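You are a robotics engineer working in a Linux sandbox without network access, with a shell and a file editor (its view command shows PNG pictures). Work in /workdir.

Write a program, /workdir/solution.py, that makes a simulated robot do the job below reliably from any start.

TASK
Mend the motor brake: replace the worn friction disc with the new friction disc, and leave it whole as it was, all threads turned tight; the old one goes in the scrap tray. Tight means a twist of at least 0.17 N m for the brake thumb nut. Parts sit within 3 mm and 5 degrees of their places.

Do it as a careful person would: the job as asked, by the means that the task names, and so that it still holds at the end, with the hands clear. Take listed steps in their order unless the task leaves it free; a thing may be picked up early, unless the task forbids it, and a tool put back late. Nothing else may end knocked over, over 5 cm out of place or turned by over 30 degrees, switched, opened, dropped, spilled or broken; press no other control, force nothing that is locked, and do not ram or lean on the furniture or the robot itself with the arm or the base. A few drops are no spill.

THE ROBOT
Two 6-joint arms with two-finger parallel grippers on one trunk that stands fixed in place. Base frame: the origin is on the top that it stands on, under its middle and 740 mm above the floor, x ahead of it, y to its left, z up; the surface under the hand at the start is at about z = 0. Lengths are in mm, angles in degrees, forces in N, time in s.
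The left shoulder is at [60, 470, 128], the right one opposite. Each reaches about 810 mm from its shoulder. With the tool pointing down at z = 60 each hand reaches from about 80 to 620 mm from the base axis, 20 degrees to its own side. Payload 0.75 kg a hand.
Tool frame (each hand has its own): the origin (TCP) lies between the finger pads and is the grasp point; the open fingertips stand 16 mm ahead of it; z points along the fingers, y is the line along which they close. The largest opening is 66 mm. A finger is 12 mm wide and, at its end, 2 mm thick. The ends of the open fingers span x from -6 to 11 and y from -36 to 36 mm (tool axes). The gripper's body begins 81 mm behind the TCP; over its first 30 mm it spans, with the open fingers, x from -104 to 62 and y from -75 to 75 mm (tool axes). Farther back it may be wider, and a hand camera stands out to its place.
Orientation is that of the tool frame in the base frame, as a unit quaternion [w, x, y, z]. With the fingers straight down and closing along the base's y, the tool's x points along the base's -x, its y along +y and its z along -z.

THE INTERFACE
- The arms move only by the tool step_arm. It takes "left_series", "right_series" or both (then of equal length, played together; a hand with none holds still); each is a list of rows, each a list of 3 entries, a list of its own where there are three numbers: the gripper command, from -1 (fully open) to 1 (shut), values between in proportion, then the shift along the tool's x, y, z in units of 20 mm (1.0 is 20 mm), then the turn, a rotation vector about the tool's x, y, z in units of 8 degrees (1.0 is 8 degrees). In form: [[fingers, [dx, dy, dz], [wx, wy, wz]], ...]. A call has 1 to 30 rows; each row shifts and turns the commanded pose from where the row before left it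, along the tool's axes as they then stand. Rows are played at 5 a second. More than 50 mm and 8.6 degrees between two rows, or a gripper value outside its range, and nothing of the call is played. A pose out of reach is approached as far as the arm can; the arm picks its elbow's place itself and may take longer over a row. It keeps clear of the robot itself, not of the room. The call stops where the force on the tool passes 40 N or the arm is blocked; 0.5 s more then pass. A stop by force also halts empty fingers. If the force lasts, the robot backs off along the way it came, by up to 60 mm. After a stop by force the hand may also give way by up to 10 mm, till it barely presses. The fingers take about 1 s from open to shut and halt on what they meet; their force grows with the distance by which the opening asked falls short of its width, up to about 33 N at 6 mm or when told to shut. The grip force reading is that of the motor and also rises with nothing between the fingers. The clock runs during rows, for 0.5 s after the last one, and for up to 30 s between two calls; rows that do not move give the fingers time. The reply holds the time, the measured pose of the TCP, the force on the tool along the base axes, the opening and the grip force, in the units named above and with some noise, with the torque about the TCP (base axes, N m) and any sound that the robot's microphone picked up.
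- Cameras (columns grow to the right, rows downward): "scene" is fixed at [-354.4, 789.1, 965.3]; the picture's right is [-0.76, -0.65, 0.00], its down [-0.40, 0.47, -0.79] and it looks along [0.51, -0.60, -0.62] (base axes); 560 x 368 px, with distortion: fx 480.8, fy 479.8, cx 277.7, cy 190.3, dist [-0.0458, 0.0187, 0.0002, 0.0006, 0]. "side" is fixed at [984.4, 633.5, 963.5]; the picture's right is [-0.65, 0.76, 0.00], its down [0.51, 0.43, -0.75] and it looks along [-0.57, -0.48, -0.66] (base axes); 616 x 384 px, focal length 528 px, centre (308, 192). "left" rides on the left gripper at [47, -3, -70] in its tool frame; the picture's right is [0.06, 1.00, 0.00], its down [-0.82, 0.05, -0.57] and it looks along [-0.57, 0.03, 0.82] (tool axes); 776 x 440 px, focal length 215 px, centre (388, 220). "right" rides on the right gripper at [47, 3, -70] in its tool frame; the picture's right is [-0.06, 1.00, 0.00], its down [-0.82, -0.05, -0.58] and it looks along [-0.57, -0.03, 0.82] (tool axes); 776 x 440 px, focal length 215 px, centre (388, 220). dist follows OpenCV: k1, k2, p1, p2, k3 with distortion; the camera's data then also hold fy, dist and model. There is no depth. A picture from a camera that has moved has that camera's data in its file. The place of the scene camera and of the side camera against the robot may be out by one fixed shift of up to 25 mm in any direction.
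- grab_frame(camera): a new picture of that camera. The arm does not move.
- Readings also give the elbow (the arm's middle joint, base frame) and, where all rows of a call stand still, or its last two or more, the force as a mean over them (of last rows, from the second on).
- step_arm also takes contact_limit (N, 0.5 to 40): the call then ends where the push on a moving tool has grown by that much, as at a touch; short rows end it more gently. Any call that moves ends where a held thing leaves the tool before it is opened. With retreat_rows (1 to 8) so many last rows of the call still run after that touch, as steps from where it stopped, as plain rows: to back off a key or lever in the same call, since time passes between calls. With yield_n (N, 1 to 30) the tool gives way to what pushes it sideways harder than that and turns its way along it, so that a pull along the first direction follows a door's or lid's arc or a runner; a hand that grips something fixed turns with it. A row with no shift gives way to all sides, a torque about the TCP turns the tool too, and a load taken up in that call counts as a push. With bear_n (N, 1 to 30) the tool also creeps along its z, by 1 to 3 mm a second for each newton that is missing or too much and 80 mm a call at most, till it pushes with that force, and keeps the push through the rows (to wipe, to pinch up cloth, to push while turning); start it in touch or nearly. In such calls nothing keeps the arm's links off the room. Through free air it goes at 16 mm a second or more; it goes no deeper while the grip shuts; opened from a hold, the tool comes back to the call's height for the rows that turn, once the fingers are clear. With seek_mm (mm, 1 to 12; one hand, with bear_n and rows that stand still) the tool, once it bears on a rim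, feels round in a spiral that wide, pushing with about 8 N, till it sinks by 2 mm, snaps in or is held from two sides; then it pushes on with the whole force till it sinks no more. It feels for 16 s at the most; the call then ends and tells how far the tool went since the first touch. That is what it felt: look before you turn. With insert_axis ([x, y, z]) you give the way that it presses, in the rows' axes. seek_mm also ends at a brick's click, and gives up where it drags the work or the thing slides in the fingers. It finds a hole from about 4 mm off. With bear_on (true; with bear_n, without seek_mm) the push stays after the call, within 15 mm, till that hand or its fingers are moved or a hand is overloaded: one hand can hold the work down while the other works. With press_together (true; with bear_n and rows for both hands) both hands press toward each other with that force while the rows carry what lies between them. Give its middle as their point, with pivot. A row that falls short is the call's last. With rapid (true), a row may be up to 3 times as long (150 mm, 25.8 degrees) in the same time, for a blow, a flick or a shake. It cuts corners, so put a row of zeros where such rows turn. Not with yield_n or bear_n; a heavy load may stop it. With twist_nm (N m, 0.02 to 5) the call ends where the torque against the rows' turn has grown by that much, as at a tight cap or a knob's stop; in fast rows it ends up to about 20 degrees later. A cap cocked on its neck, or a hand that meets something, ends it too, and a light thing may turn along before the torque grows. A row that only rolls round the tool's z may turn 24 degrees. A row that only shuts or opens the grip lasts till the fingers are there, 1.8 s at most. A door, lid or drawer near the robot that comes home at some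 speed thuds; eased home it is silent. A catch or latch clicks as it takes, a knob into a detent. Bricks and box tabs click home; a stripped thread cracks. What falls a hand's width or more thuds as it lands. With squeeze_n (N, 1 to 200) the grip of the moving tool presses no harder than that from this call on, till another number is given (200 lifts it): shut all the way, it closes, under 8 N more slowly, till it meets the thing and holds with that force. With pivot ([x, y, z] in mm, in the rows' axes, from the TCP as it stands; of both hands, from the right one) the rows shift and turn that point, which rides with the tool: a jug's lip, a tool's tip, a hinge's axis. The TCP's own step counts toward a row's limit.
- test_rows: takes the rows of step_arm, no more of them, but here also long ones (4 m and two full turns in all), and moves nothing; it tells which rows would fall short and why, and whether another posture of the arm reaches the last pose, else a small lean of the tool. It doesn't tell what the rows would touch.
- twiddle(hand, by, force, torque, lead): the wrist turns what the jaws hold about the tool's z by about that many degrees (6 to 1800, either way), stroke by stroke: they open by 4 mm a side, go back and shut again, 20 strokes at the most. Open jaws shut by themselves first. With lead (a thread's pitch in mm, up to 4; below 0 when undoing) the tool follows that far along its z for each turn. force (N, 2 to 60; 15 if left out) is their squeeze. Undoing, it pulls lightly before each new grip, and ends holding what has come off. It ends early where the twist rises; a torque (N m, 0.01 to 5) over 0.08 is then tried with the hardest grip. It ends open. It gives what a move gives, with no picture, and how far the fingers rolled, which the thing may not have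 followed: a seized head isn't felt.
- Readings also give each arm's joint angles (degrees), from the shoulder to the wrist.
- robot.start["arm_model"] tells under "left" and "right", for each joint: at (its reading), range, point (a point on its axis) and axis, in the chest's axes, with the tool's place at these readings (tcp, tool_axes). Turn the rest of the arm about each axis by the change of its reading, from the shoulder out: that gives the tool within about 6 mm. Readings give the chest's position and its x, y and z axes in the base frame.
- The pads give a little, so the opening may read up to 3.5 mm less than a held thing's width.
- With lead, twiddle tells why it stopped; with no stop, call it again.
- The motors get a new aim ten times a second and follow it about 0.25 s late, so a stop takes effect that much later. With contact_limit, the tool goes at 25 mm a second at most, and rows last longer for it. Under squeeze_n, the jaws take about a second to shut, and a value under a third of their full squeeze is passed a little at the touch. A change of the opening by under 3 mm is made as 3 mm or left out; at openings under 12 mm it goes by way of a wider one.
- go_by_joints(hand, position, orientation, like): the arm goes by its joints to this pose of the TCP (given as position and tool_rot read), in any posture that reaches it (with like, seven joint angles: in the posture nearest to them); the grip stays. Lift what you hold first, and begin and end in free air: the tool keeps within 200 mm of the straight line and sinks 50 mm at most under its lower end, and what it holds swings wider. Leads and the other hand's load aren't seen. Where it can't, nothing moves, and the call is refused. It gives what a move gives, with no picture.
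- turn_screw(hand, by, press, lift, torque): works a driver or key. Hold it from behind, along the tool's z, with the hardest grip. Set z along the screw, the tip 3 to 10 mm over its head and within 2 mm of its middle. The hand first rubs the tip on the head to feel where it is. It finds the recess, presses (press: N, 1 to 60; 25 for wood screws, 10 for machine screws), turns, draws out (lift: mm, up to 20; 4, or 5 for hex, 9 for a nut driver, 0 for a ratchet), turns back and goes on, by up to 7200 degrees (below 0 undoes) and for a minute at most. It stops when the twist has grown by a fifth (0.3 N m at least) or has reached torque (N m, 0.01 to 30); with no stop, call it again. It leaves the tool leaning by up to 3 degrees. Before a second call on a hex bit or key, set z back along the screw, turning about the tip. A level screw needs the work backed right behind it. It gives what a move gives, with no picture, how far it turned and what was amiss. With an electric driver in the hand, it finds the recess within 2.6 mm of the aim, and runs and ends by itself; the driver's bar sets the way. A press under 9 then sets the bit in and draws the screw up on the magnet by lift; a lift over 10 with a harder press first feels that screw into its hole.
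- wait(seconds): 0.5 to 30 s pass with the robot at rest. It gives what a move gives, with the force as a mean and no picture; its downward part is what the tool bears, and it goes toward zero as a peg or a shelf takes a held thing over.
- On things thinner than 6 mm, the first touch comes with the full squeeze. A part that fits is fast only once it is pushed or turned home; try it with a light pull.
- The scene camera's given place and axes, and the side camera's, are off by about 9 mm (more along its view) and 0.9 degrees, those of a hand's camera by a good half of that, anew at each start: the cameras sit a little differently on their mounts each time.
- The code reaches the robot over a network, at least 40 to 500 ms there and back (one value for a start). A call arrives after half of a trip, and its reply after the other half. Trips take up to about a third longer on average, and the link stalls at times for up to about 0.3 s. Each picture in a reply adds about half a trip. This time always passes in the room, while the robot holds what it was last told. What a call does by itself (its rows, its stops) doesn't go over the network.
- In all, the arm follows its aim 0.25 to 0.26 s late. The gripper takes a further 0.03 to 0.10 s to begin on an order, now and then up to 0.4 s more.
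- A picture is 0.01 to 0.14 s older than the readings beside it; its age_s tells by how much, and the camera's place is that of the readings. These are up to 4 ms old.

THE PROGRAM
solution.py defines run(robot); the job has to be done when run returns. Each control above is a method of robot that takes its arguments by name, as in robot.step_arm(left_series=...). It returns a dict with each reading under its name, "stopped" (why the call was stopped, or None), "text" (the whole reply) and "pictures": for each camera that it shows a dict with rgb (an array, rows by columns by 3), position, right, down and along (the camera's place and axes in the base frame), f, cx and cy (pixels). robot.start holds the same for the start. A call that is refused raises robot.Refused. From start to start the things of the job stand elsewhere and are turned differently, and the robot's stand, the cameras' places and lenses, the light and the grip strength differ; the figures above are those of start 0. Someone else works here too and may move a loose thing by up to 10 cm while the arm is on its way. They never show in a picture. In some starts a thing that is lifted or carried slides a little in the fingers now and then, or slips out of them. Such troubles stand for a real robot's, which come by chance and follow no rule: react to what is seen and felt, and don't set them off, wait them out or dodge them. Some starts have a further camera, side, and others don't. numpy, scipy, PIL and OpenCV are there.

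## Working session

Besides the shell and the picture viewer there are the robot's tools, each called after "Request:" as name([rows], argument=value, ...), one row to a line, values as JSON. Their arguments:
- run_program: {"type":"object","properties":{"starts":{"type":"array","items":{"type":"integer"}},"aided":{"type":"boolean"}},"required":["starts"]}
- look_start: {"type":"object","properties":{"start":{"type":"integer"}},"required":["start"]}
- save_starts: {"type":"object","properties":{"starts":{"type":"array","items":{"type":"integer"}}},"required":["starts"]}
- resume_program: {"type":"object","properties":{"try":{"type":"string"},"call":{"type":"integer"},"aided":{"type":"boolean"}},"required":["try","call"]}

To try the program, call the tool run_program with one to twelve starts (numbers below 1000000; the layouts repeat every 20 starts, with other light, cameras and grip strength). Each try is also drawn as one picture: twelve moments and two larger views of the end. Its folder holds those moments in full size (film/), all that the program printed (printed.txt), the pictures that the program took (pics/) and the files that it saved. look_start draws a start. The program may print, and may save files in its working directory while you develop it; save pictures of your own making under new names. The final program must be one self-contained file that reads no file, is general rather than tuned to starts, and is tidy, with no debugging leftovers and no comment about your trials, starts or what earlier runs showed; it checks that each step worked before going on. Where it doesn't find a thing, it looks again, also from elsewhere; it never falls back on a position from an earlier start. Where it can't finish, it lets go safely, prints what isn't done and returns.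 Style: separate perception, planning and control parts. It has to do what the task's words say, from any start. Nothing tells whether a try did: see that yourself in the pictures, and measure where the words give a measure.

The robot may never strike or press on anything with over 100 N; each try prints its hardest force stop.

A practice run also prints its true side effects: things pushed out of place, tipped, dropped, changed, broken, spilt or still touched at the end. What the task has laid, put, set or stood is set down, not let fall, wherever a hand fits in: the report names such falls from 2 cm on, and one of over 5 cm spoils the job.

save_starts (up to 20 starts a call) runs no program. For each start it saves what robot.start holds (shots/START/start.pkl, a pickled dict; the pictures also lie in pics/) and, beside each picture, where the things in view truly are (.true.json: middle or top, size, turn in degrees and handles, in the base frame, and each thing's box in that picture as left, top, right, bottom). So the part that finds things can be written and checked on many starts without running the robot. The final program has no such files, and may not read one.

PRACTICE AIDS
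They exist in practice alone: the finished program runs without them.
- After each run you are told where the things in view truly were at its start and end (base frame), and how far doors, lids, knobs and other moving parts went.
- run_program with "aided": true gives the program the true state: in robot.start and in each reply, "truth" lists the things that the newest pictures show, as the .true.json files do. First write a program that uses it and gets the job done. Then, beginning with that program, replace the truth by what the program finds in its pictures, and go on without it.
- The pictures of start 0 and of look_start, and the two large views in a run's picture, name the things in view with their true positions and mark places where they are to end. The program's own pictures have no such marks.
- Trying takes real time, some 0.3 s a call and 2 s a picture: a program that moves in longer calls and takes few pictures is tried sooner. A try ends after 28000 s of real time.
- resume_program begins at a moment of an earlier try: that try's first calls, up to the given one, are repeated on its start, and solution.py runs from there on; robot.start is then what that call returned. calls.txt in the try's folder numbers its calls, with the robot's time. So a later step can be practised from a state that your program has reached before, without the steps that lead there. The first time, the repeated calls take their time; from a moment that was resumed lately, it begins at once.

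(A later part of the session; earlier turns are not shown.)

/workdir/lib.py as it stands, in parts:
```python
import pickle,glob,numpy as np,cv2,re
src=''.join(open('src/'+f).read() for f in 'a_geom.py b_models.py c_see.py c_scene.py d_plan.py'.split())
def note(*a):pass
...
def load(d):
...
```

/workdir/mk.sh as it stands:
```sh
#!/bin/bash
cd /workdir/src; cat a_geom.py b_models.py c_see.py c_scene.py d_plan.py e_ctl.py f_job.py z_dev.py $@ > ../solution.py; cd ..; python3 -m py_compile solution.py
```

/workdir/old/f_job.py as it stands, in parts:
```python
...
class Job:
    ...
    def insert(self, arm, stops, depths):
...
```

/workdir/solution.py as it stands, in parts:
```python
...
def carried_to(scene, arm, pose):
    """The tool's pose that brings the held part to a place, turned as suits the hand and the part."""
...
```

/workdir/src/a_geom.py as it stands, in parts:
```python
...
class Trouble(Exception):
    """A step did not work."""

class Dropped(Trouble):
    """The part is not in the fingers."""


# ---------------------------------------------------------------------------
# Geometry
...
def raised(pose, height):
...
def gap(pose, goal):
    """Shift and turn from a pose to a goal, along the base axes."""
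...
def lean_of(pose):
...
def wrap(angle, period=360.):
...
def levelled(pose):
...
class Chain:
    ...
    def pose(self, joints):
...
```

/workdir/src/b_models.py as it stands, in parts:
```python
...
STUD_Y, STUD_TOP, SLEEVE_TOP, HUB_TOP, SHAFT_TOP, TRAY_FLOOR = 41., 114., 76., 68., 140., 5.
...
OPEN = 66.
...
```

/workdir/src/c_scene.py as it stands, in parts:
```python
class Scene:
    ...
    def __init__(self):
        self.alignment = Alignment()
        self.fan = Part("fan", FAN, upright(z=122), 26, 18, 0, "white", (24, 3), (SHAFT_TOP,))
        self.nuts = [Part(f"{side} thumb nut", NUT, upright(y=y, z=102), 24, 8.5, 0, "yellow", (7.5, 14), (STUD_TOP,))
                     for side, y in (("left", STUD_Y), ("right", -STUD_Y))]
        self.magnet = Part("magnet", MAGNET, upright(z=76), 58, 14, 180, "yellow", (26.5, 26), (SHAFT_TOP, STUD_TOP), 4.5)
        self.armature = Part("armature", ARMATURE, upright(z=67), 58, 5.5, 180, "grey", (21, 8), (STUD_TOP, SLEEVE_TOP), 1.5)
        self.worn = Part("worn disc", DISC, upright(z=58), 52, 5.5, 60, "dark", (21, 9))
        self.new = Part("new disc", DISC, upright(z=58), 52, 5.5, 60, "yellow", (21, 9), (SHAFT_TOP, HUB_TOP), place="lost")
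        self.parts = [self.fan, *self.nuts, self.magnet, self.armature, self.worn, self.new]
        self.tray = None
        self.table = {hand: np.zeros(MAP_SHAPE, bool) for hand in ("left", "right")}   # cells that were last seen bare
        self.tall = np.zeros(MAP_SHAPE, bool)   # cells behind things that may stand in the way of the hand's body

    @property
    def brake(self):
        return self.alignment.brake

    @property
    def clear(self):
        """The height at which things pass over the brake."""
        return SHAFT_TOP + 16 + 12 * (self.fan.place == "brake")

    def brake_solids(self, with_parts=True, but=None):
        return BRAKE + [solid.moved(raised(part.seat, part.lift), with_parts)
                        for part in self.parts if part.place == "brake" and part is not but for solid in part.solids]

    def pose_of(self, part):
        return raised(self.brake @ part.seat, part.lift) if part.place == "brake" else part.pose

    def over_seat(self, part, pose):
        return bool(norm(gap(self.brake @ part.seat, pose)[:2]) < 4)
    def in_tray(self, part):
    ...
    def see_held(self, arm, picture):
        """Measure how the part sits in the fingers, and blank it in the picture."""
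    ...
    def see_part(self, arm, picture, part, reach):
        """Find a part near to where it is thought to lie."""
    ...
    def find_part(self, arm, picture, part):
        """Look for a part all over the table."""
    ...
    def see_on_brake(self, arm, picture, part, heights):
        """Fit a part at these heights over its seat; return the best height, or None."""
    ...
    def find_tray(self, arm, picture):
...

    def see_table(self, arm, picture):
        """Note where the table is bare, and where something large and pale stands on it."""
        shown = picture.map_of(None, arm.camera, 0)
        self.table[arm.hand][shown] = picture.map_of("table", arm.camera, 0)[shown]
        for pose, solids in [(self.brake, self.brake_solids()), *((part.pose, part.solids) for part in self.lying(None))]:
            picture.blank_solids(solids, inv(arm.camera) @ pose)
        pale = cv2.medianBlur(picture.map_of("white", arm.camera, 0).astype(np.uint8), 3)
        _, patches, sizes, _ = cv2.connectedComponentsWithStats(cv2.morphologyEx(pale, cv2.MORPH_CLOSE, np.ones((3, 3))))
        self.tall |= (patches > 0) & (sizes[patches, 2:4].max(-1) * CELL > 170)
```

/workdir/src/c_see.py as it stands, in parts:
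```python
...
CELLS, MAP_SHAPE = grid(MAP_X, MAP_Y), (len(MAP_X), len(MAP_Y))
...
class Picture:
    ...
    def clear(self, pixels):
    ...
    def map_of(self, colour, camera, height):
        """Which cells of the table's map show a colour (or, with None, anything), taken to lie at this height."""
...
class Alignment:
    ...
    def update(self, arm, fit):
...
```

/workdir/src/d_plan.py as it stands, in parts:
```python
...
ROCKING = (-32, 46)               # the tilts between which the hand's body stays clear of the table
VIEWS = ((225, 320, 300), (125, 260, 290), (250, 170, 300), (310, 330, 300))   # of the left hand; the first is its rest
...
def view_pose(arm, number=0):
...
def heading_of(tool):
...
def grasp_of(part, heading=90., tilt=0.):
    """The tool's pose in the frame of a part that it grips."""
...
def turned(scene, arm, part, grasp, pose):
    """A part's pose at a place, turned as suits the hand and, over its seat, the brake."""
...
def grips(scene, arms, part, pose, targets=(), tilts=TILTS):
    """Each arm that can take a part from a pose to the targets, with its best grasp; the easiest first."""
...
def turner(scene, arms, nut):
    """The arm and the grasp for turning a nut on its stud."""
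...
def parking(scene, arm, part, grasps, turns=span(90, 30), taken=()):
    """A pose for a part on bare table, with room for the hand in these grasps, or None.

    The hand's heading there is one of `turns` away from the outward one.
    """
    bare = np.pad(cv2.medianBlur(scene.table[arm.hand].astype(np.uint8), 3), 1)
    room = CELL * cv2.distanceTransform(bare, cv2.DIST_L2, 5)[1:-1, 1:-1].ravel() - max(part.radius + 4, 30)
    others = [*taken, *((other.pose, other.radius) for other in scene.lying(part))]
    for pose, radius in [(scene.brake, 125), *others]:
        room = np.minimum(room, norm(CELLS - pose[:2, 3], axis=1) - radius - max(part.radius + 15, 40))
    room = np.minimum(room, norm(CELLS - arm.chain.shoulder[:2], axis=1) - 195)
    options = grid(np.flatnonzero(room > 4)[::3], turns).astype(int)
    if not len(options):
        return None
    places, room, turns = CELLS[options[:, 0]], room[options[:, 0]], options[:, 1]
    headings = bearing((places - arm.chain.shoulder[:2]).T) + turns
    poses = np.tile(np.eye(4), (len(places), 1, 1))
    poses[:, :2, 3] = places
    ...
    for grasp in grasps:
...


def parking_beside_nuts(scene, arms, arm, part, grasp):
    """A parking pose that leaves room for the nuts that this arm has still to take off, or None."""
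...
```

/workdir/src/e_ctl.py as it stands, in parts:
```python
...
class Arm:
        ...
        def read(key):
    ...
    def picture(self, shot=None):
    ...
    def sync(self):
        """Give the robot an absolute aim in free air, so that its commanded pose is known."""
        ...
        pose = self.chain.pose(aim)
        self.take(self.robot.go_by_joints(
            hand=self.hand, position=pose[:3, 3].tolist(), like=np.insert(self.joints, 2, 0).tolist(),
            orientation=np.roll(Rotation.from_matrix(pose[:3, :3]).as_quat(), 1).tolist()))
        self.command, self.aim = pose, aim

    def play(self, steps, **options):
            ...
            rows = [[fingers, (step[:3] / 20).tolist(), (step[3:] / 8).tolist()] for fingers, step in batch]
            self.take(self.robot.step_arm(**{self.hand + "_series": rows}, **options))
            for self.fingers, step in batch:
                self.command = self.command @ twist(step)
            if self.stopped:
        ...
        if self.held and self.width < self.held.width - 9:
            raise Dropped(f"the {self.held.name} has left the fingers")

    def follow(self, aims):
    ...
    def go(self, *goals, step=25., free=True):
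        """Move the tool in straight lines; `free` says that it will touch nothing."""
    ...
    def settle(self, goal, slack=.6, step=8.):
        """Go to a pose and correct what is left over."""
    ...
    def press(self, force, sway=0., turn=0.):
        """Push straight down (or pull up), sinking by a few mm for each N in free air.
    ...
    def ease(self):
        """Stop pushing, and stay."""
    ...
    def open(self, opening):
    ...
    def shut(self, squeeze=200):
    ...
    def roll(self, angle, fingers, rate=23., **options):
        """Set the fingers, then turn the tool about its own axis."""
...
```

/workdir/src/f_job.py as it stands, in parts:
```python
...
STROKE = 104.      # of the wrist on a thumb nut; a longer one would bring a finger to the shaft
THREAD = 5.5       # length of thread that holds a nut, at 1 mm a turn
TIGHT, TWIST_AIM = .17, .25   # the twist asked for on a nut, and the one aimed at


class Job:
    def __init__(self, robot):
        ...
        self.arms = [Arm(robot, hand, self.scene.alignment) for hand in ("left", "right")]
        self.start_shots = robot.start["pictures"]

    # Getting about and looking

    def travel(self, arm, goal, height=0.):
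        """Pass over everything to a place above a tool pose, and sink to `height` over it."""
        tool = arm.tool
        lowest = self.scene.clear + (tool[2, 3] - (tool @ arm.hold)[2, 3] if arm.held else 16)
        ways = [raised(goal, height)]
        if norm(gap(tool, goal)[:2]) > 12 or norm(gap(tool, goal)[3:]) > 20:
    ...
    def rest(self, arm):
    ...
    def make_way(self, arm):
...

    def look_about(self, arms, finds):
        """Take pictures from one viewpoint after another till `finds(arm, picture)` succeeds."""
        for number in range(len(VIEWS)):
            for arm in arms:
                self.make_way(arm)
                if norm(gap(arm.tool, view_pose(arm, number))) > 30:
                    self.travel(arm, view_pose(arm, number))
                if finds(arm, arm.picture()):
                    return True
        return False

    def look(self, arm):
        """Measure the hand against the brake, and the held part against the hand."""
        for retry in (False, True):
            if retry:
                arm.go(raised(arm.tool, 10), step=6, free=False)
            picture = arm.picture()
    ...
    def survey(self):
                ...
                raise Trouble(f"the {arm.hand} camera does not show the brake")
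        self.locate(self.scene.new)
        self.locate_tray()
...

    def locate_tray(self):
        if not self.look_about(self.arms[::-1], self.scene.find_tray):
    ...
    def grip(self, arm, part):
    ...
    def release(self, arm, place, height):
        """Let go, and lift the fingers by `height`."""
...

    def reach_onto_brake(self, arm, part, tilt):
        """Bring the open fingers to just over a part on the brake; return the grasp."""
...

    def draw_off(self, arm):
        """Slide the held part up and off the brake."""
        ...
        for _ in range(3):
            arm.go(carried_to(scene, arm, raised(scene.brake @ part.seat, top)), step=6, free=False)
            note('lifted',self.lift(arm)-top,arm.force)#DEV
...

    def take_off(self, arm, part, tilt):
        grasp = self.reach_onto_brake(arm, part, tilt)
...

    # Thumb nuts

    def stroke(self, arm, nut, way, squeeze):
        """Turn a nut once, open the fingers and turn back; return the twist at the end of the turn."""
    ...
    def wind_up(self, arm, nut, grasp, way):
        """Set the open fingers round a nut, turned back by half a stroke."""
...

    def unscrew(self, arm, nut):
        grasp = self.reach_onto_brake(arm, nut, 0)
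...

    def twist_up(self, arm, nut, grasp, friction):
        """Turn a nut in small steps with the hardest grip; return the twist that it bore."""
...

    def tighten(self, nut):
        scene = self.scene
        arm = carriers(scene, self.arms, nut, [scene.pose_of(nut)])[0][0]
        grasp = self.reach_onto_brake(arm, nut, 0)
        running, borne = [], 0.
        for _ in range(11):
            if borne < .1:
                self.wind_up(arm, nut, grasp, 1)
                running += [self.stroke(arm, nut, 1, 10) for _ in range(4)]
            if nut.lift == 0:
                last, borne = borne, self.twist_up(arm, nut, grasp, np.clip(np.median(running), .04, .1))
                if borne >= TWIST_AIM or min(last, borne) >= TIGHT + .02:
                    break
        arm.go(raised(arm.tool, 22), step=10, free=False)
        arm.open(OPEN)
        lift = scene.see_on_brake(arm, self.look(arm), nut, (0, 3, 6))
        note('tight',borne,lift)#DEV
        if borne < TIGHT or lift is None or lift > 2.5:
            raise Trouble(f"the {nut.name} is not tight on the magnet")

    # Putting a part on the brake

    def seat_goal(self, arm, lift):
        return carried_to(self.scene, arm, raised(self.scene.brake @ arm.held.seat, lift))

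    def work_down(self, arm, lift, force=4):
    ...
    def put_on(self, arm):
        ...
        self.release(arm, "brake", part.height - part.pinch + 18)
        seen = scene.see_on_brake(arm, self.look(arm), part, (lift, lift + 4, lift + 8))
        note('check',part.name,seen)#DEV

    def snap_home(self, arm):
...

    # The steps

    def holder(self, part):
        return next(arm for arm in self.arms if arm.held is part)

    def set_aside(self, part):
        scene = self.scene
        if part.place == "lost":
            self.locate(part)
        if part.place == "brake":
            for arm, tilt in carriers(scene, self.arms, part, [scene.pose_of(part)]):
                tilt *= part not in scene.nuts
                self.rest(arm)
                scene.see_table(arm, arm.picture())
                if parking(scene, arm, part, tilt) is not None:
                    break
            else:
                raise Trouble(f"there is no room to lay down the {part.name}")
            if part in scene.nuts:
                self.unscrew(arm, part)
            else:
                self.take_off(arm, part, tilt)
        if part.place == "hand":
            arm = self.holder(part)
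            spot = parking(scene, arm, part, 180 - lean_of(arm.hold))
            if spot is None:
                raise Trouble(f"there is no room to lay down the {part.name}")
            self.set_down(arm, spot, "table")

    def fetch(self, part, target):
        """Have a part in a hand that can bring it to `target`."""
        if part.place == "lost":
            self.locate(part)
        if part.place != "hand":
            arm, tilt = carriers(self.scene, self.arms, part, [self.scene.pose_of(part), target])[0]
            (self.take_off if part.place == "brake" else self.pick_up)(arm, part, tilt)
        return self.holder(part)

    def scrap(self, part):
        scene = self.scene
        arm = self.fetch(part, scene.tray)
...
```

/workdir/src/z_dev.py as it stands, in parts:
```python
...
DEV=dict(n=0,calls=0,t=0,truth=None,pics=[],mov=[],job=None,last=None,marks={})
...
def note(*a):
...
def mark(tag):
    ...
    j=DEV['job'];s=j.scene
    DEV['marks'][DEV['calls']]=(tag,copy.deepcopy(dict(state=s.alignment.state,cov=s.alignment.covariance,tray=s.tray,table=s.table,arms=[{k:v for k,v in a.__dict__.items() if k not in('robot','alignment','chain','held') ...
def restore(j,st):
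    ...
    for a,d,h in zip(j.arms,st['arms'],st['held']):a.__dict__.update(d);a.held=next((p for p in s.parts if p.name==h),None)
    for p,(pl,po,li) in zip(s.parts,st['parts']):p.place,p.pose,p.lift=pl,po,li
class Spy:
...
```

View /workdir/v/a.png

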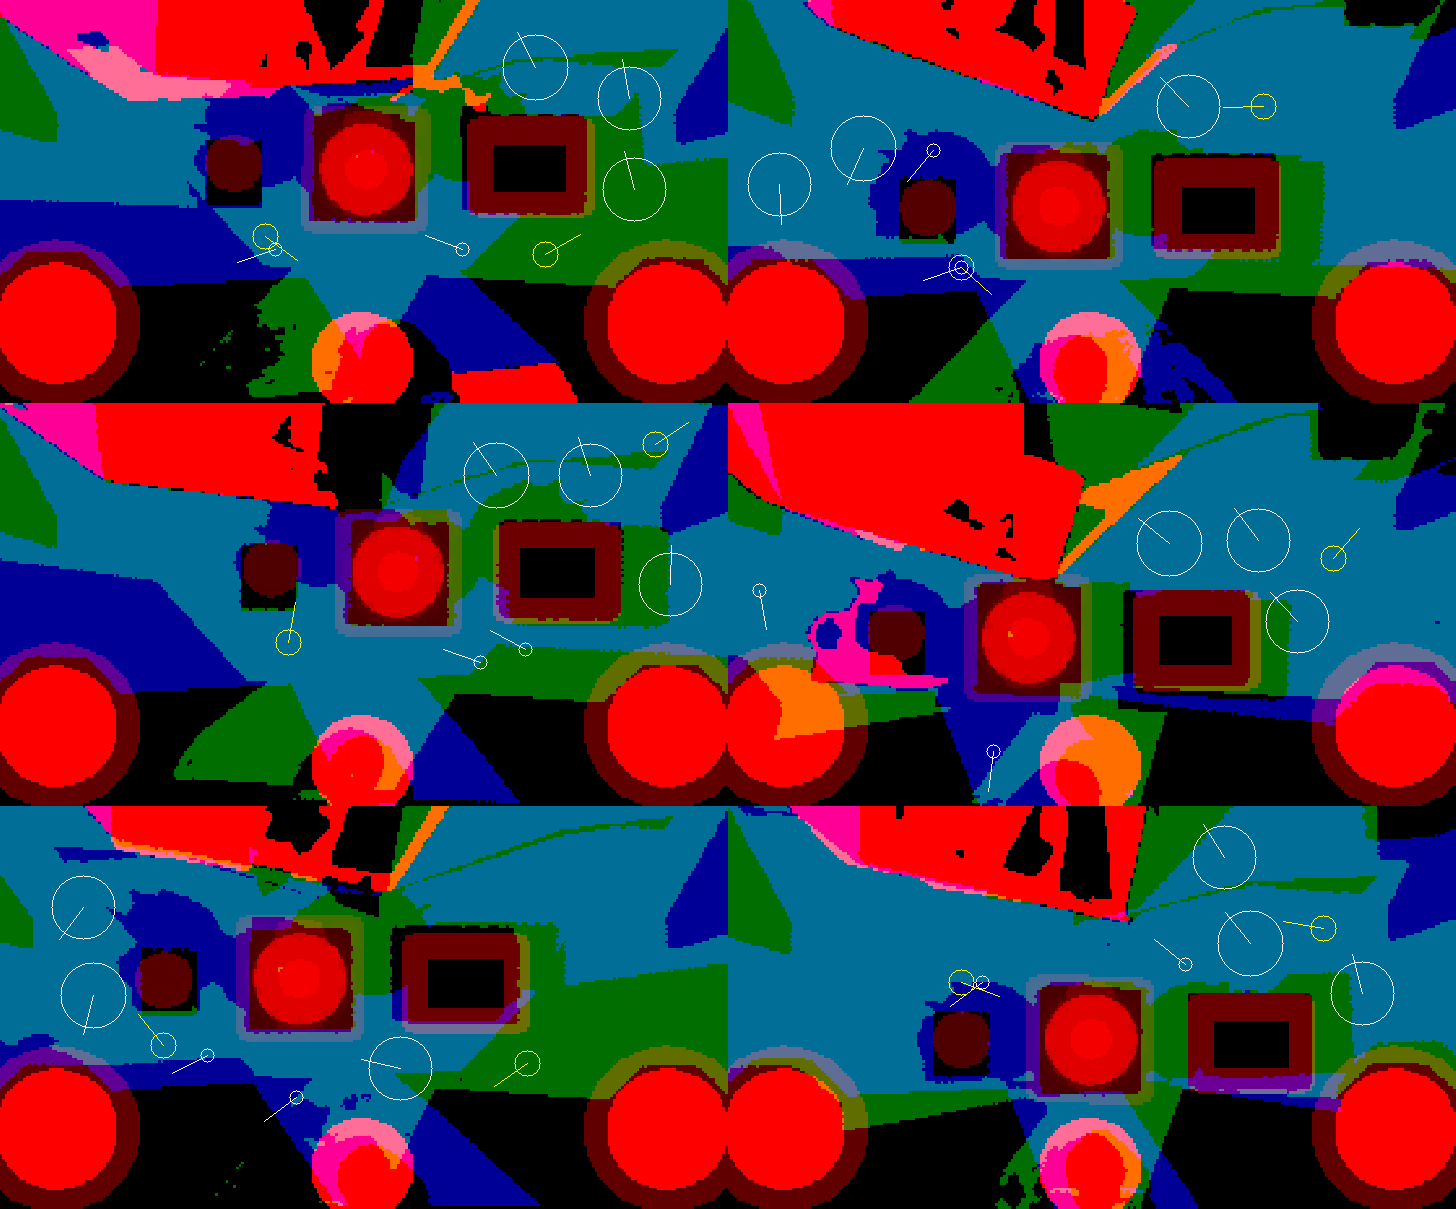

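```bash
cd /workdir; cat > ed.py <<'E'
def sub(f,a,b,n=1):
    s=open('src/'+f).read();assert a in s,(f,a);open('src/'+f,'w').write(s.replace(a,b) if n==0 else s.replace(a,b,n))
def rep(f,a,z,b):
    s=open('src/'+f).read();i=s.index(a);j=s.index(z,i) if z else len(s);open('src/'+f,'w').write(s[:i]+b+s[j:])
E
python3 - <<'E'
from ed import *
f='c_scene.py'
sub(f,'''        self.tall = np.zeros(MAP_SHAPE, bool)   # cells behind things that may stand in the way of the hand's body
''','''        self.covered = np.ones(MAP_SHAPE, bool)   # cells that were never seen bare
''')
sub(f,'''    def brake_solids(''','''    @property
    def tall(self):
        """Cells under or behind things so tall that they hide the table up to the map's far edge."""
        covered = self.covered.ravel() & (norm(CELLS - self.brake[:2, 3], axis=1) > 85)
        covered &= (abs(CELLS - self.brake[:2, 3]).max(1) > 90)
        covered = cv2.morphologyEx(covered.reshape(MAP_SHAPE).astype(np.uint8), cv2.MORPH_OPEN, np.ones((5, 5)))
        patches = cv2.connectedComponents(covered)[1]
        return (patches > 0) & np.isin(patches, patches[-1])

    def brake_solids(''')
sub(f,'''        covered = self.covered.ravel() & (norm(CELLS - self.brake[:2, 3], axis=1) > 85)
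        covered &= (abs(CELLS - self.brake[:2, 3]).max(1) > 90)
        covered = cv2.morphologyEx(covered.reshape(MAP_SHAPE).astype(np.uint8), cv2.MORPH_OPEN, np.ones((5, 5)))
''','''        covered = self.covered & (abs(CELLS - self.brake[:2, 3]).max(1) > 92).reshape(MAP_SHAPE)
        covered = cv2.morphologyEx(covered.astype(np.uint8), cv2.MORPH_OPEN, np.ones((5, 5)))
''')
rep(f,'    def see_table(',None,'''    def see_table(self, arm, picture):
        shown, bare = picture.map_of(None, arm.camera, 0), picture.map_of("table", arm.camera, 0)
        self.table[arm.hand][shown] = bare[shown]
        self.covered &= cv2.medianBlur(bare.astype(np.uint8), 3) == 0


''')
sub('d_plan.py','for pose, radius in [(scene.brake, 125), *others]:','for pose, radius in [(scene.brake, 125), (np.eye(4), 135), *others]:')
E
python3 t_map.py 015_start21 015_start25 015_start26 015_start27 015_start36 015_start39 | grep "27\|new\|turn"
```

```text
   pick new disc left 7 -27 [0]
   turn left [196. 160.]
   turn right [ 168. -288.]
015_start25 magnet left 0 (array([276., 456.]), 0)
   pick new disc left 0 -24 [0]
   turn left [144. 244.]
   turn right [ 368. -176.]
015_start26 armature right 0 (array([ 276., -476.]), 0)
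   pick new disc left 20 -24 [0]
   turn left [192. 124.]
   turn right [ 488. -444.]
015_start27 fan right 20 (array([344., -60.]), 0)
015_start27 left thumb nut left 0 (array([276., 444.]), 0)
015_start27 right thumb nut left 0 (array([256., 376.]), 0)
015_start27 magnet right 20 (array([ 340., -200.]), 0)
015_start27 armature right 20 (array([ 224., -316.]), 0)
   pick new disc left 0 -27 [0]
   turn left [296. 468.]
   turn right [ 428. -136.]
   pick new disc left 0 21 [0]
   turn left [192. 308.]
   turn right [ 160. -248.]
015_start39 magnet right 0 (array([ 272., -416.]), 0)
   pick new disc left 0 -14 [0]
   turn left [288. 200.]
   turn right [ 368. -348.]
```

View /workdir/v/a.png

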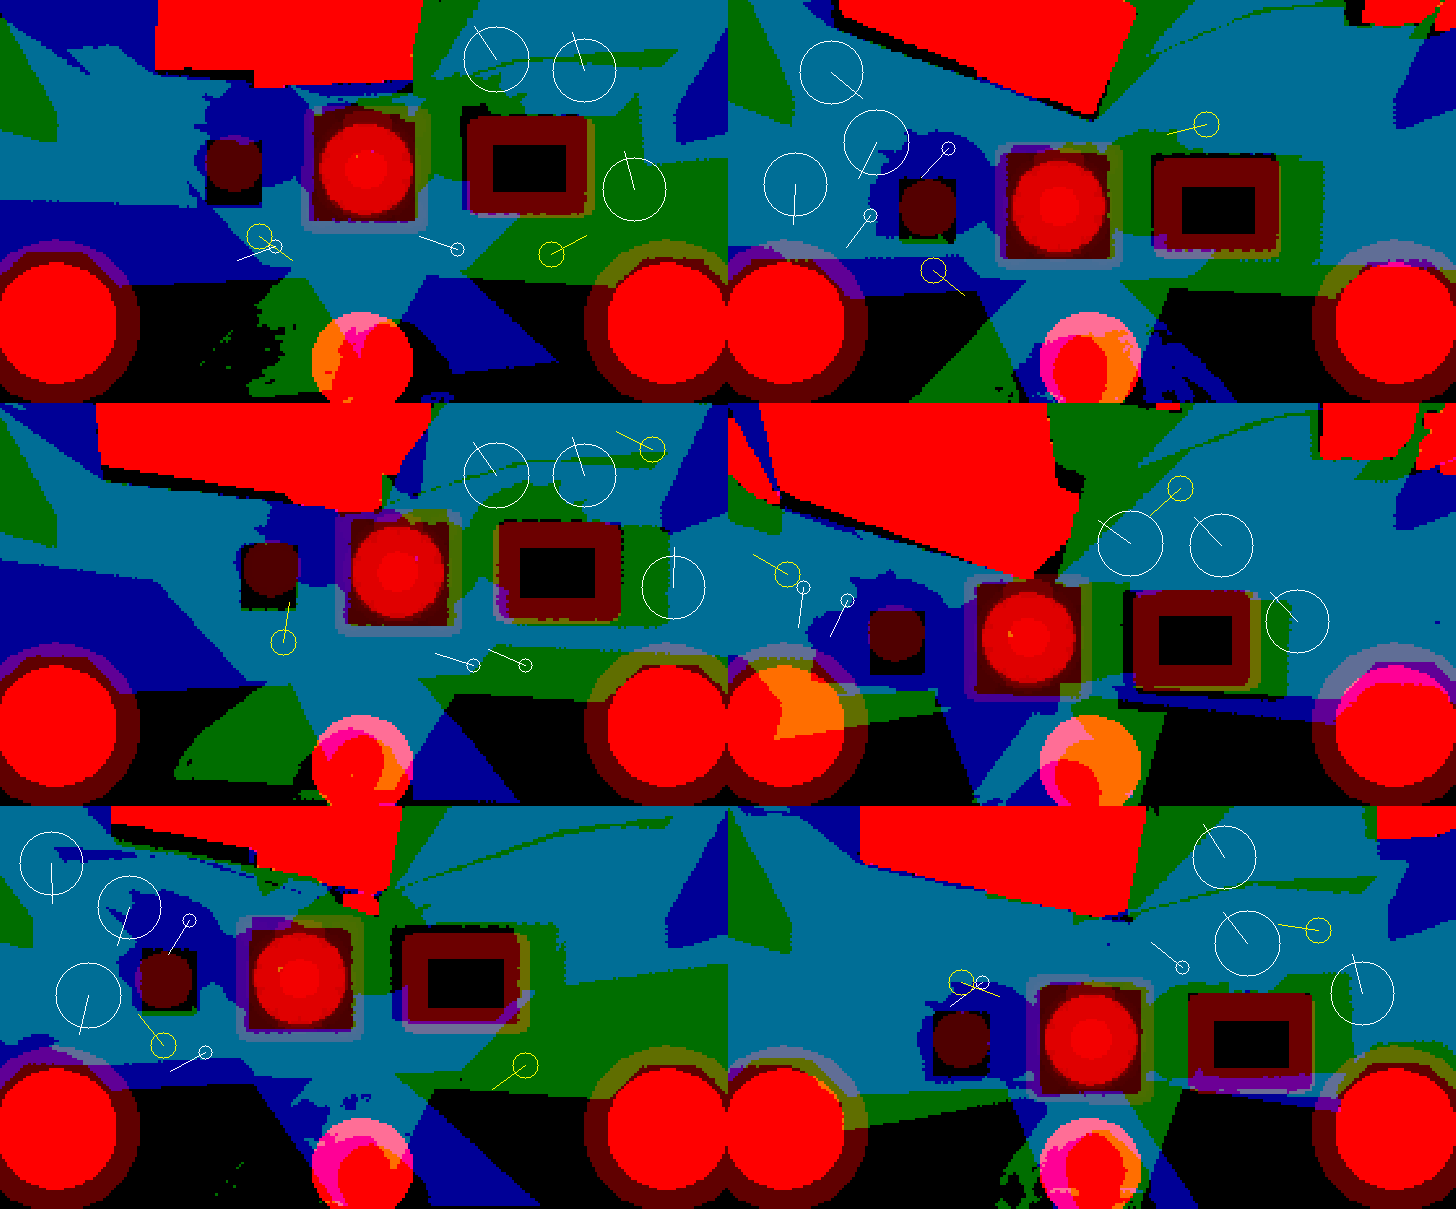

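```bash
cd /workdir; python3 - <<'E'
from ed import *
f='e_ctl.py'
sub(f,'''        self.take(self.robot.go_by_joints(
            hand=self.hand, position=pose[:3, 3].tolist(), like=np.insert(self.joints, 2, 0).tolist(),
            orientation=np.roll(Rotation.from_matrix(pose[:3, :3]).as_quat(), 1).tolist()))
''','''        self.order("go_by_joints", hand=self.hand, position=pose[:3, 3].tolist(), like=np.insert(self.joints, 2, 0).tolist(),
                   orientation=np.roll(Rotation.from_matrix(pose[:3, :3]).as_quat(), 1).tolist())
''')
sub(f,'''            self.take(self.robot.step_arm(**{self.hand + "_series": rows}, **options))
''','''            self.order("step_arm", **{self.hand + "_series": rows}, **options)
''')
sub(f,'''    @property
    def tool(self):''','''    def order(self, control, **arguments):
        try:
            self.take(getattr(self.robot, control)(**arguments))
        except self.robot.Refused as refusal:
            raise Trouble(f"the {self.hand} arm refused a move: {refusal}") from None

    @property
    def tool(self):''')
sub(f,'''            raise Dropped(f"the {self.held.name} has left the fingers")
''','''            part, self.held = self.held, None
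            part.place, part.pose = "lost", levelled(self.tool @ self.hold)
            raise Trouble(f"the {part.name} has left the fingers")
''')
sub('a_geom.py','''class Dropped(Trouble):
    """The part is not in the fingers."""


''','')
f='f_job.py'
sub(f,'''        self.start_shots = robot.start["pictures"]
''','''        self.start_shots = robot.start["pictures"]
        self.surveyed, self.retries = False, 0
''')
rep(f,'    def look_about(','    def look(','''    def look_about(self, arms, finds):
        """Take pictures from one viewpoint after another till `finds(arm, picture)` gives something."""
        for number in np.roll(range(len(VIEWS)), -max(0, self.retries - 1)):
            for arm in arms:
                self.make_way(arm)
                if norm(gap(arm.tool, view_pose(arm, number))) > 30:
                    self.travel(arm, view_pose(arm, number))
                picture = arm.picture()
                if self.surveyed:
                    self.scene.see_table(arm, picture)
                found = finds(arm, picture)
                if found is not None and found is not False:
                    return found
        return None

''')
rep(f,'        self.locate(self.scene.new)','    def locate_tray','''        self.surveyed = True
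        self.locate_tray()
        self.locate(self.scene.new)

    def locate(self, part):
        """Find a part whose place is not known."""
        scene, seat = self.scene, self.scene.brake @ part.seat
        if part.pose is not None and norm(gap(part.pose, seat)[:2]) < 70:
            arm, grasp = grips(scene, self.arms, part, seat)[0]
            self.make_way(arm)
            self.travel(arm, seat @ grasp, scene.clear + 6 - seat[2, 3] - part.pinch)
            lift = scene.see_on_brake(arm, self.look(arm), part, np.arange(0, SHAFT_TOP + 2 - seat[2, 3], 4))
            if lift is not None:
                part.place, part.lift, part.tipped = "brake", lift * (lift > 2), 0
                return
        arms = sorted(self.arms, key=lambda arm: 0 if part.pose is None else -arm.side * part.pose[1, 3])
        if not self.look_about(arms, lambda arm, picture: scene.find_part(arm, picture, part)):
            raise Trouble(f"the {part.name} was not found")

''')
rep(f,'    def reach_onto_brake(','    def draw_off','''    def reach_onto_brake(self, arm, part, grasp):
        """Bring the open fingers to just over a part on the brake."""
        scene = self.scene
        self.make_way(arm)
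        for height in (scene.clear + 4 - scene.pose_of(part)[2, 3] - part.pinch, part.height - part.pinch + 16):
            self.travel(arm, scene.pose_of(part) @ grasp, height)
            self.look(arm)
        arm.open(part.opening)

''')
sub(f,'arm.go(carried_to(scene, arm, raised(scene.brake @ part.seat, top)), step=6, free=False)','arm.go(self.seat_goal(arm, top), step=6, free=False)')
rep(f,'    def take_off(','    # Thumb nuts','''    def take_off(self, arm, part, grasp):
        self.reach_onto_brake(arm, part, grasp)
        if part in self.scene.nuts:
            self.unscrew(arm, part, grasp)
        else:
            arm.settle(self.scene.pose_of(part) @ grasp)
            self.grip(arm, part)
        self.draw_off(arm)

    def pick_up(self, arm, part, grasp):
        scene, tipped = self.scene, part.tipped
        self.make_way(arm)
        for height, reach in ((75 + 15 * (self.retries % 3), 30), (part.height - part.pinch + 16, 8)):
            self.travel(arm, part.pose @ grasp, height)
            if not scene.see_part(arm, arm.picture(), part, reach):
                part.place = "lost"
                raise Trouble(f"the {part.name} is not where it was")
            if part.tipped != tipped:
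                raise Trouble(f"the {part.name} lies another way up than it seemed")
        arm.open(part.opening)
        arm.settle(part.pose @ grasp, slack=1.)
        self.grip(arm, part)
        arm.go(raised(arm.tool, 25), step=8)

    def lower(self, arm, goal):
        """Sink toward a tool pose till the held part is borne; return how far over it that is."""
        arm.go(raised(goal, 4), step=7, free=False)
        stalls = 0
        while stalls < 2 and arm.tool[2, 3] > goal[2, 3] - 15:
            height = arm.tool[2, 3] - goal[2, 3]
            arm.go(raised(goal, height - 5), step=2.6, free=False)
            note('put',gap(goal,arm.tool),arm.force)#DEV
            if arm.tool[2, 3] - goal[2, 3] > height - 1.5:
                stalls += 1 + (height < 2.5 and arm.force[2] > 8)
        return arm.tool[2, 3] - goal[2, 3]

    def touch_down(self, arm, spot):
        """Bring the held part to rest on a spot."""
        goal = spot @ inv(arm.hold)
        self.travel(arm, goal, 25)
        if self.lower(arm, goal) > 9:
            raise Trouble(f"something lies where the {arm.held.name} was to go")

    def leave(self, arm, spot, place):
        """Let go of a part that rests on a spot, and see that it stays."""
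        part = arm.held
        self.release(arm, place, part.height + 22)
        part.pose[2, 3] = spot[2, 3]
        if not self.scene.see_part(arm, arm.picture(), part, 10):
            part.place = "lost"
            raise Trouble(f"the {part.name} does not lie where it was put")

    def turn_up(self, nut):
        """Set a fallen nut upright by quarter turns on the table, gripping it anew for each."""
        scene = self.scene
        for arm, grasp in grips(scene, self.arms, nut, nut.pose):
            heading = heading_of(grasp)
            tilts = ROCKING[::-1] if nut.tipped * wrap(heading) > 0 else ROCKING
            grasps = [grasp_of(nut, heading, tilt) for tilt in tilts]
            spot = self.look_about([arm], lambda arm, _: parking(scene, arm, nut, grasps, (-120, -90, -60, 60, 90, 120)))
            if spot is not None:
                break
        else:
            raise Trouble(f"there is no room to turn the {nut.name} over")
        self.pick_up(arm, nut, grasp)
        self.touch_down(arm, spot)
        place, tilt = levelled(arm.tool @ arm.hold), 180 - lean_of(grasp)
        for rise in (0, 3)[-abs(nut.tipped) // 90:]:
            arm.ease()
            nut.place, nut.pose = "lost", place
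            arm.open(nut.width + 8)
            arm.go(*(raised(place, rise + 5) @ grasp_of(nut, heading, t) for t in np.linspace(tilt, tilts[0], 5)))
            arm.settle(raised(place, rise) @ grasps[0], slack=1.)
            self.grip(arm, nut)
            arm.go(*(raised(place, 18) @ grasp_of(nut, heading, t) for t in np.linspace(*tilts, 5)), step=8)
            self.lower(arm, raised(place, 3) @ grasps[1])
            tilt = tilts[1]
        self.release(arm, "lost", 50)
        nut.pose, nut.tipped = spot, 0
        self.travel(arm, spot @ grasp_of(nut, heading), 50)
        if scene.see_part(arm, arm.picture(), nut, 25):
            nut.place = "table"
        if nut.place == "lost" or nut.tipped:
            raise Trouble(f"the {nut.name} did not come to stand upright")

''')
rep(f,'    def unscrew(','    def twist_up','''    def unscrew(self, arm, nut, grasp):
        """Undo a nut till it follows a light pull, and keep hold of it."""
        for rounds in (int((THREAD - nut.lift) / (4 * STROKE / 360)) + 1, 1, 1, 2):
            for _ in range(rounds):
                self.wind_up(arm, nut, grasp, -1)
                for _ in range(4):
                    self.stroke(arm, nut, -1, 200)
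            arm.settle(self.scene.pose_of(nut) @ grasp)
            self.grip(arm, nut)
            before = self.lift(arm)
            arm.press(-6)
            note('free?',self.lift(arm)-before)#DEV
            if self.lift(arm) > before + 2.5:
                return
            arm.ease()
            arm.open(nut.opening)
            nut.place = "brake"
        raise Trouble(f"the {nut.name} does not come free")

''')
rep(f,'    def tighten(','    # Putting a part','''    def tighten(self, nut):
        arm, grasp = turner(self.scene, self.arms, nut)
        self.reach_onto_brake(arm, nut, grasp)
        running, borne = [], 0.
        for _ in range(10):
            if borne < .1:
                self.wind_up(arm, nut, grasp, 1)
                running += [self.stroke(arm, nut, 1, 10) for _ in range(4)]
            if nut.lift == 0:
                last, borne = borne, self.twist_up(arm, nut, grasp, np.clip(np.median(running), .04, .1))
                if borne >= TWIST_AIM or min(last, borne) >= TIGHT + .02:
                    break
        arm.go(raised(arm.tool, 22), step=10, free=False)
        arm.open(OPEN)
        note('tight',borne)#DEV
        self.check_seat(arm, nut, 0)
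        if borne < TIGHT:
            nut.lift = 0 if borne > .1 else THREAD
            raise Trouble(f"the {nut.name} does not get tight")

''')
sub(f,'''        return carried_to(self.scene, arm, raised(self.scene.brake @ arm.held.seat, lift))
''','''        """The tool's pose that has the held part at a height over its seat."""
        grasp = inv(arm.hold)
        return turned(self.scene, arm, arm.held, grasp, raised(self.scene.brake @ arm.held.seat, lift)) @ grasp
''')
sub(f,'''        seen = scene.see_on_brake(arm, self.look(arm), part, (lift, lift + 4, lift + 8))
        note('check',part.name,seen)#DEV
''','''        self.check_seat(arm, part, lift)

    def check_seat(self, arm, part, lift):
        """See that a part sits on the brake at this height over its seat."""
        for _ in range(2):
            seen = self.scene.see_on_brake(arm, self.look(arm), part, (lift, lift + 4, lift + 8))
            note('check',part.name,seen)#DEV
            if seen is not None and abs(seen - lift) < (3.5 if part in self.scene.nuts else 2):
                return
            arm.go(raised(arm.tool, 15), step=8)
        if seen is None:
            part.place, part.pose = "lost", self.scene.pose_of(part)
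        else:
            part.lift = max(seen, 0)
        raise Trouble(f"the {part.name} does not sit right")
''')
rep(f,'    # The steps',None,'''    # The steps

    def holder(self, part):
        return next(arm for arm in self.arms if arm.held is part)

    def options(self, part, targets=()):
        """The arms and grasps for taking a part from where it is, once it is found and the right way up."""
        if part.place == "lost":
            self.locate(part)
        if part.tipped:
            self.turn_up(part)
        if part.place == "brake" and part in self.scene.nuts:
            return [turner(self.scene, self.arms, part)]
        return grips(self.scene, self.arms, part, self.scene.pose_of(part), targets)

    def take(self, arm, part, grasp):
        (self.take_off if part.place == "brake" else self.pick_up)(arm, part, grasp)

    def fetch(self, part, target):
        """Have a part in a hand that can bring it to `target`."""
        if part.place != "hand":
            arm, grasp = self.options(part, [target])[0]
            self.take(arm, part, grasp)
        return self.holder(part)

    def set_aside(self, part):
        scene, held = self.scene, part.place == "hand"
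        for arm, grasp in [(self.holder(part), inv(self.holder(part).hold))] if held else self.options(part):
            spot = self.look_about([arm], lambda arm, _: parking_beside_nuts(scene, self.arms, arm, part, grasp))
            if spot is not None:
                break
        else:
            raise Trouble(f"there is no room to lay down the {part.name}")
        if not held:
            self.take(arm, part, grasp)
        self.touch_down(arm, spot)
        self.leave(arm, spot, "table")

    def scrap(self, part):
        scene = self.scene
        if self.retries:
            self.locate_tray()
        if part.place == "lost":
            self.locate(part)
        if scene.in_tray(part):
            part.place = "tray"
            return
        arm = self.fetch(part, scene.tray)
        for _ in range(3):
            spot = turned(scene, arm, part, inv(arm.hold), scene.tray)
            self.travel(arm, spot @ inv(arm.hold), 130)
            picture = arm.picture()
            scene.see_held(arm, picture)
            if not scene.find_tray(arm, picture):
                raise Trouble("the scrap tray is not where it was")
            if norm(gap(spot, scene.tray)[:2]) < 20:
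                break
        spot = turned(scene, arm, part, inv(arm.hold), scene.tray)
        self.touch_down(arm, spot)
        self.leave(arm, spot, "tray")

    def refit(self, part):
        scene = self.scene
        if not (part in scene.nuts and part.place == "brake" and part.lift < 3):
            self.put_on(self.fetch(part, scene.brake @ part.seat))
        if part in scene.nuts:
            self.tighten(part)

    def steps(self):
        """What there is to do, in order: its words, the routine and the part."""
        scene = self.scene
        covers = [scene.fan, *scene.nuts, scene.magnet, scene.armature]
        return [*((f"take off the {part.name}", self.set_aside, part) for part in covers),
                ("put the worn disc in the scrap tray", self.scrap, scene.worn),
                *((f"fit the {part.name}", self.refit, part) for part in [scene.new, *covers[::-1]])]

    def recover(self):
        """After a trouble, lift the hands into free air."""
        for arm in self.arms:
            if arm.held:
                arm.shut()
            else:
                arm.open(min(OPEN, arm.width + 14))
            if self.safe_height(arm) > arm.tool[2, 3] + 3:
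                arm.go(raised(arm.tool, self.safe_height(arm) - arm.tool[2, 3]), step=8, free=False)
            if not arm.held:
                arm.open(OPEN)
            arm.sync()

    def attempt(self, routine, *arguments):
        """Try a routine again and again till it works; return whether it did."""
        for self.retries in range(TRIES):
            try:
                if self.retries:
                    self.recover()
                routine(*arguments)
                mark(routine.__name__+' '+(arguments[0].name if arguments else ''))#DEV
                return True
            except Trouble as trouble:
                print(f"Trouble: {trouble}.")
                note('TROUBLE',trouble);mark('trouble')#DEV
        return False

    def stand_clear(self):
        """Lay down whatever is held, and draw the hands back."""
        for arm in self.arms:
            if arm.held:
                self.set_aside(arm.held)
        for arm in self.arms:
            self.rest(arm)

    def mend(self):
        steps = self.steps()
        if self.attempt(self.survey):
            while steps and self.attempt(*steps[0][1:]):
                steps.pop(0)
        if steps:
            print("Not done: " + "; ".join(step[0] for step in steps) + ".")
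            self.attempt(self.recover)
        if not self.attempt(self.stand_clear):
            print("Not done: draw the hands clear.")


def run(robot):
    Job(robot).mend()

''')
sub(f,'''    def travel(self, arm, goal, height=0.):
        """Pass over everything to a place above a tool pose, and sink to `height` over it."""
        tool = arm.tool
        lowest = self.scene.clear + (tool[2, 3] - (tool @ arm.hold)[2, 3] if arm.held else 16)
''','''    def safe_height(self, arm):
        """The height of the TCP at which the hand and its load pass over the brake."""
        return self.scene.clear + (arm.tool[2, 3] - (arm.tool @ arm.hold)[2, 3] if arm.held else 16)

    def travel(self, arm, goal, height=0.):
        """Pass over everything to a place above a tool pose, and sink to `height` over it."""
        tool, lowest = arm.tool, self.safe_height(arm)
''')
sub(f,'''# the twist asked for on a nut, and the one aimed at
''','''# the twist asked for on a nut, and the one aimed at
TRIES = 8          # for each step
''')
sub('z_dev.py','tray=s.tray,table=s.table,','tray=s.tray,table=s.table,covered=s.covered,')
sub('z_dev.py',"parts=[(p.place,p.pose,p.lift) for p in s.parts]","parts=[(p.place,p.pose,p.lift,p.tipped) for p in s.parts]")
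sub('z_dev.py',"    for p,(pl,po,li) in zip(s.parts,st['parts']):p.place,p.pose,p.lift=pl,po,li","    for p,(pl,po,li,*t) in zip(s.parts,st['parts']):p.place,p.pose,p.lift,p.tipped=pl,po,li,(t or [0])[0]\n    s.covered=st.get('covered',~(st['table']['left']|st['table']['right']));j.surveyed=True")
E
cat > res.py <<'E'
# usage: res.py RUN_startS call [code for remaining steps]  -> writes src/x_res.py
import sys,pickle,base64,zlib,glob,numpy as np
d=glob.glob('runs/'+sys.argv[1])[0];D=pickle.load(open(d+'/dev.pkl','rb'));call=int(sys.argv[2]);tag,st=D['marks'][call];print(tag)
if st['table']['left'].shape!=(155,280):st['table']={h:np.zeros((155,280),bool) for h in('left','right')};st['covered']=np.ones((155,280),bool)
b=base64.b85encode(zlib.compress(pickle.dumps((st,D['model'],D['chest'])))).decode()
open('src/x_res.py','w').write(f'''
def MAIN(robot):
    import zlib
    st,model,chest=pickle.loads(zlib.decompress(base64.b85decode({b!r})))
    start=dict(robot.start);start.update(arm_model=model);start['chest position']=chest
    start['pictures']={{h:dict(position=[0,0,0],right=[1,0,0],down=[0,1,0],along=[0,0,1]) for h in('left','right')}}
    for a in st['arms']:
        h=a['hand']
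        for k,v in (('position',a['reading'][:3,3]),('tool_rot',np.roll(Rotation.from_matrix(a['reading'][:3,:3]).as_quat(),1)),('ft_force',a['force']),('ft_torque',a['torque']),('width',a['width']),('joint angles',np.insert(a['joints'],2,0))):start.setdefault(h+'_'+k,v)
    start.setdefault('stopped',None);start.setdefault('text','')
    robot.start=start;j=Job(robot);restore(j,st);s=j.scene;DEV['calls']={call}
    for a in j.arms:
        if a.held and a.width<a.held.width-9:a.held.place,a.held.pose='lost',levelled(a.tool@a.hold);a.held=None
'''+''.join('    '+l+'\n' for l in sys.argv[3].split(';;')))
E
head -3 runs/015_start21/calls.txt; sed -n '498,504p' runs/015_start21/calls.txt | cut -c1-200; python3 res.py 015_start21 501 "j.recover();;for a in j.arms:j.rest(a);s.see_table(a,a.picture());;j.attempt(j.refit,s.nuts[0])"; ./mk.sh x_res.py
```

```text
1 0.9 s go_by_joints
2 4.2 s step_arm
3 5.2 s go_by_joints
498 1080.3 s step_arm
499 1081.8 s step_arm
500 1084.0 s step_arm
501 1086.8 s step_arm
502 1088.4 s step_arm
503 1090.1 s step_arm
504 1091.1 s go_by_joints
trouble
```

Request:
resume_program(try="015_start21", call=501, aided=true)

```text
start 21: the program ran to its end; ended at 1484 s after 185 calls; force stops 0; side effects: none; picture: runs/016_start21/film.png
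truly, at the start (base frame, mm): new friction disc middle [300.0, 201.0, 17.0], turned -71.0 degrees; brake armature middle [295.0, 0.0, 71.0], turned -90.0 degrees; brake magnet middle [295.0, 0.0, 89.0], turned -90.0 degrees; brake thumb nut middle [295.0, 41.0, 109.0], turned -90.0 degrees; brake thumb nut middle [295.0, -41.0, 109.0], turned -90.0 degrees; white brake fan middle [295.0, 0.0, 138.0], turned -90.0 degrees; worn friction disc middle [295.0, 0.0, 63.0], turned -90.0 degrees; scrap top [295.0, -250.0, 5.0], turned -90.0 degrees; scrap tray middle [295.0, -250.0, 18.0], turned -90.0 degrees; brake leaflet middle [519.0, 102.0, 133.0], turned -95.0 degrees
truly, at the end (base frame, mm): new friction disc middle [295.0, 0.0, 63.0], turned -90.0 degrees; brake armature middle [295.0, 1.0, 71.0], turned -90.0 degrees; brake magnet middle [295.0, 0.0, 89.0], turned -90.0 degrees; brake thumb nut middle [295.0, 41.0, 109.0], turned -78.0 degrees; brake thumb nut middle [295.0, -41.0, 109.0], turned -120.0 degrees; white brake fan middle [278.0, -415.0, 16.0], turned -171.0 degrees; worn friction disc middle [293.0, -245.0, 10.0], turned -136.0 degrees; scrap top [295.0, -250.0, 5.0], turned -90.0 degrees; brake leaflet middle [519.0, 102.0, 133.0], turned -95.0 degrees; scrap tray middle [295.0, -250.0, 18.0], turned -90.0 degrees
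Trouble: the left thumb nut lies another way up than it seemed.
```

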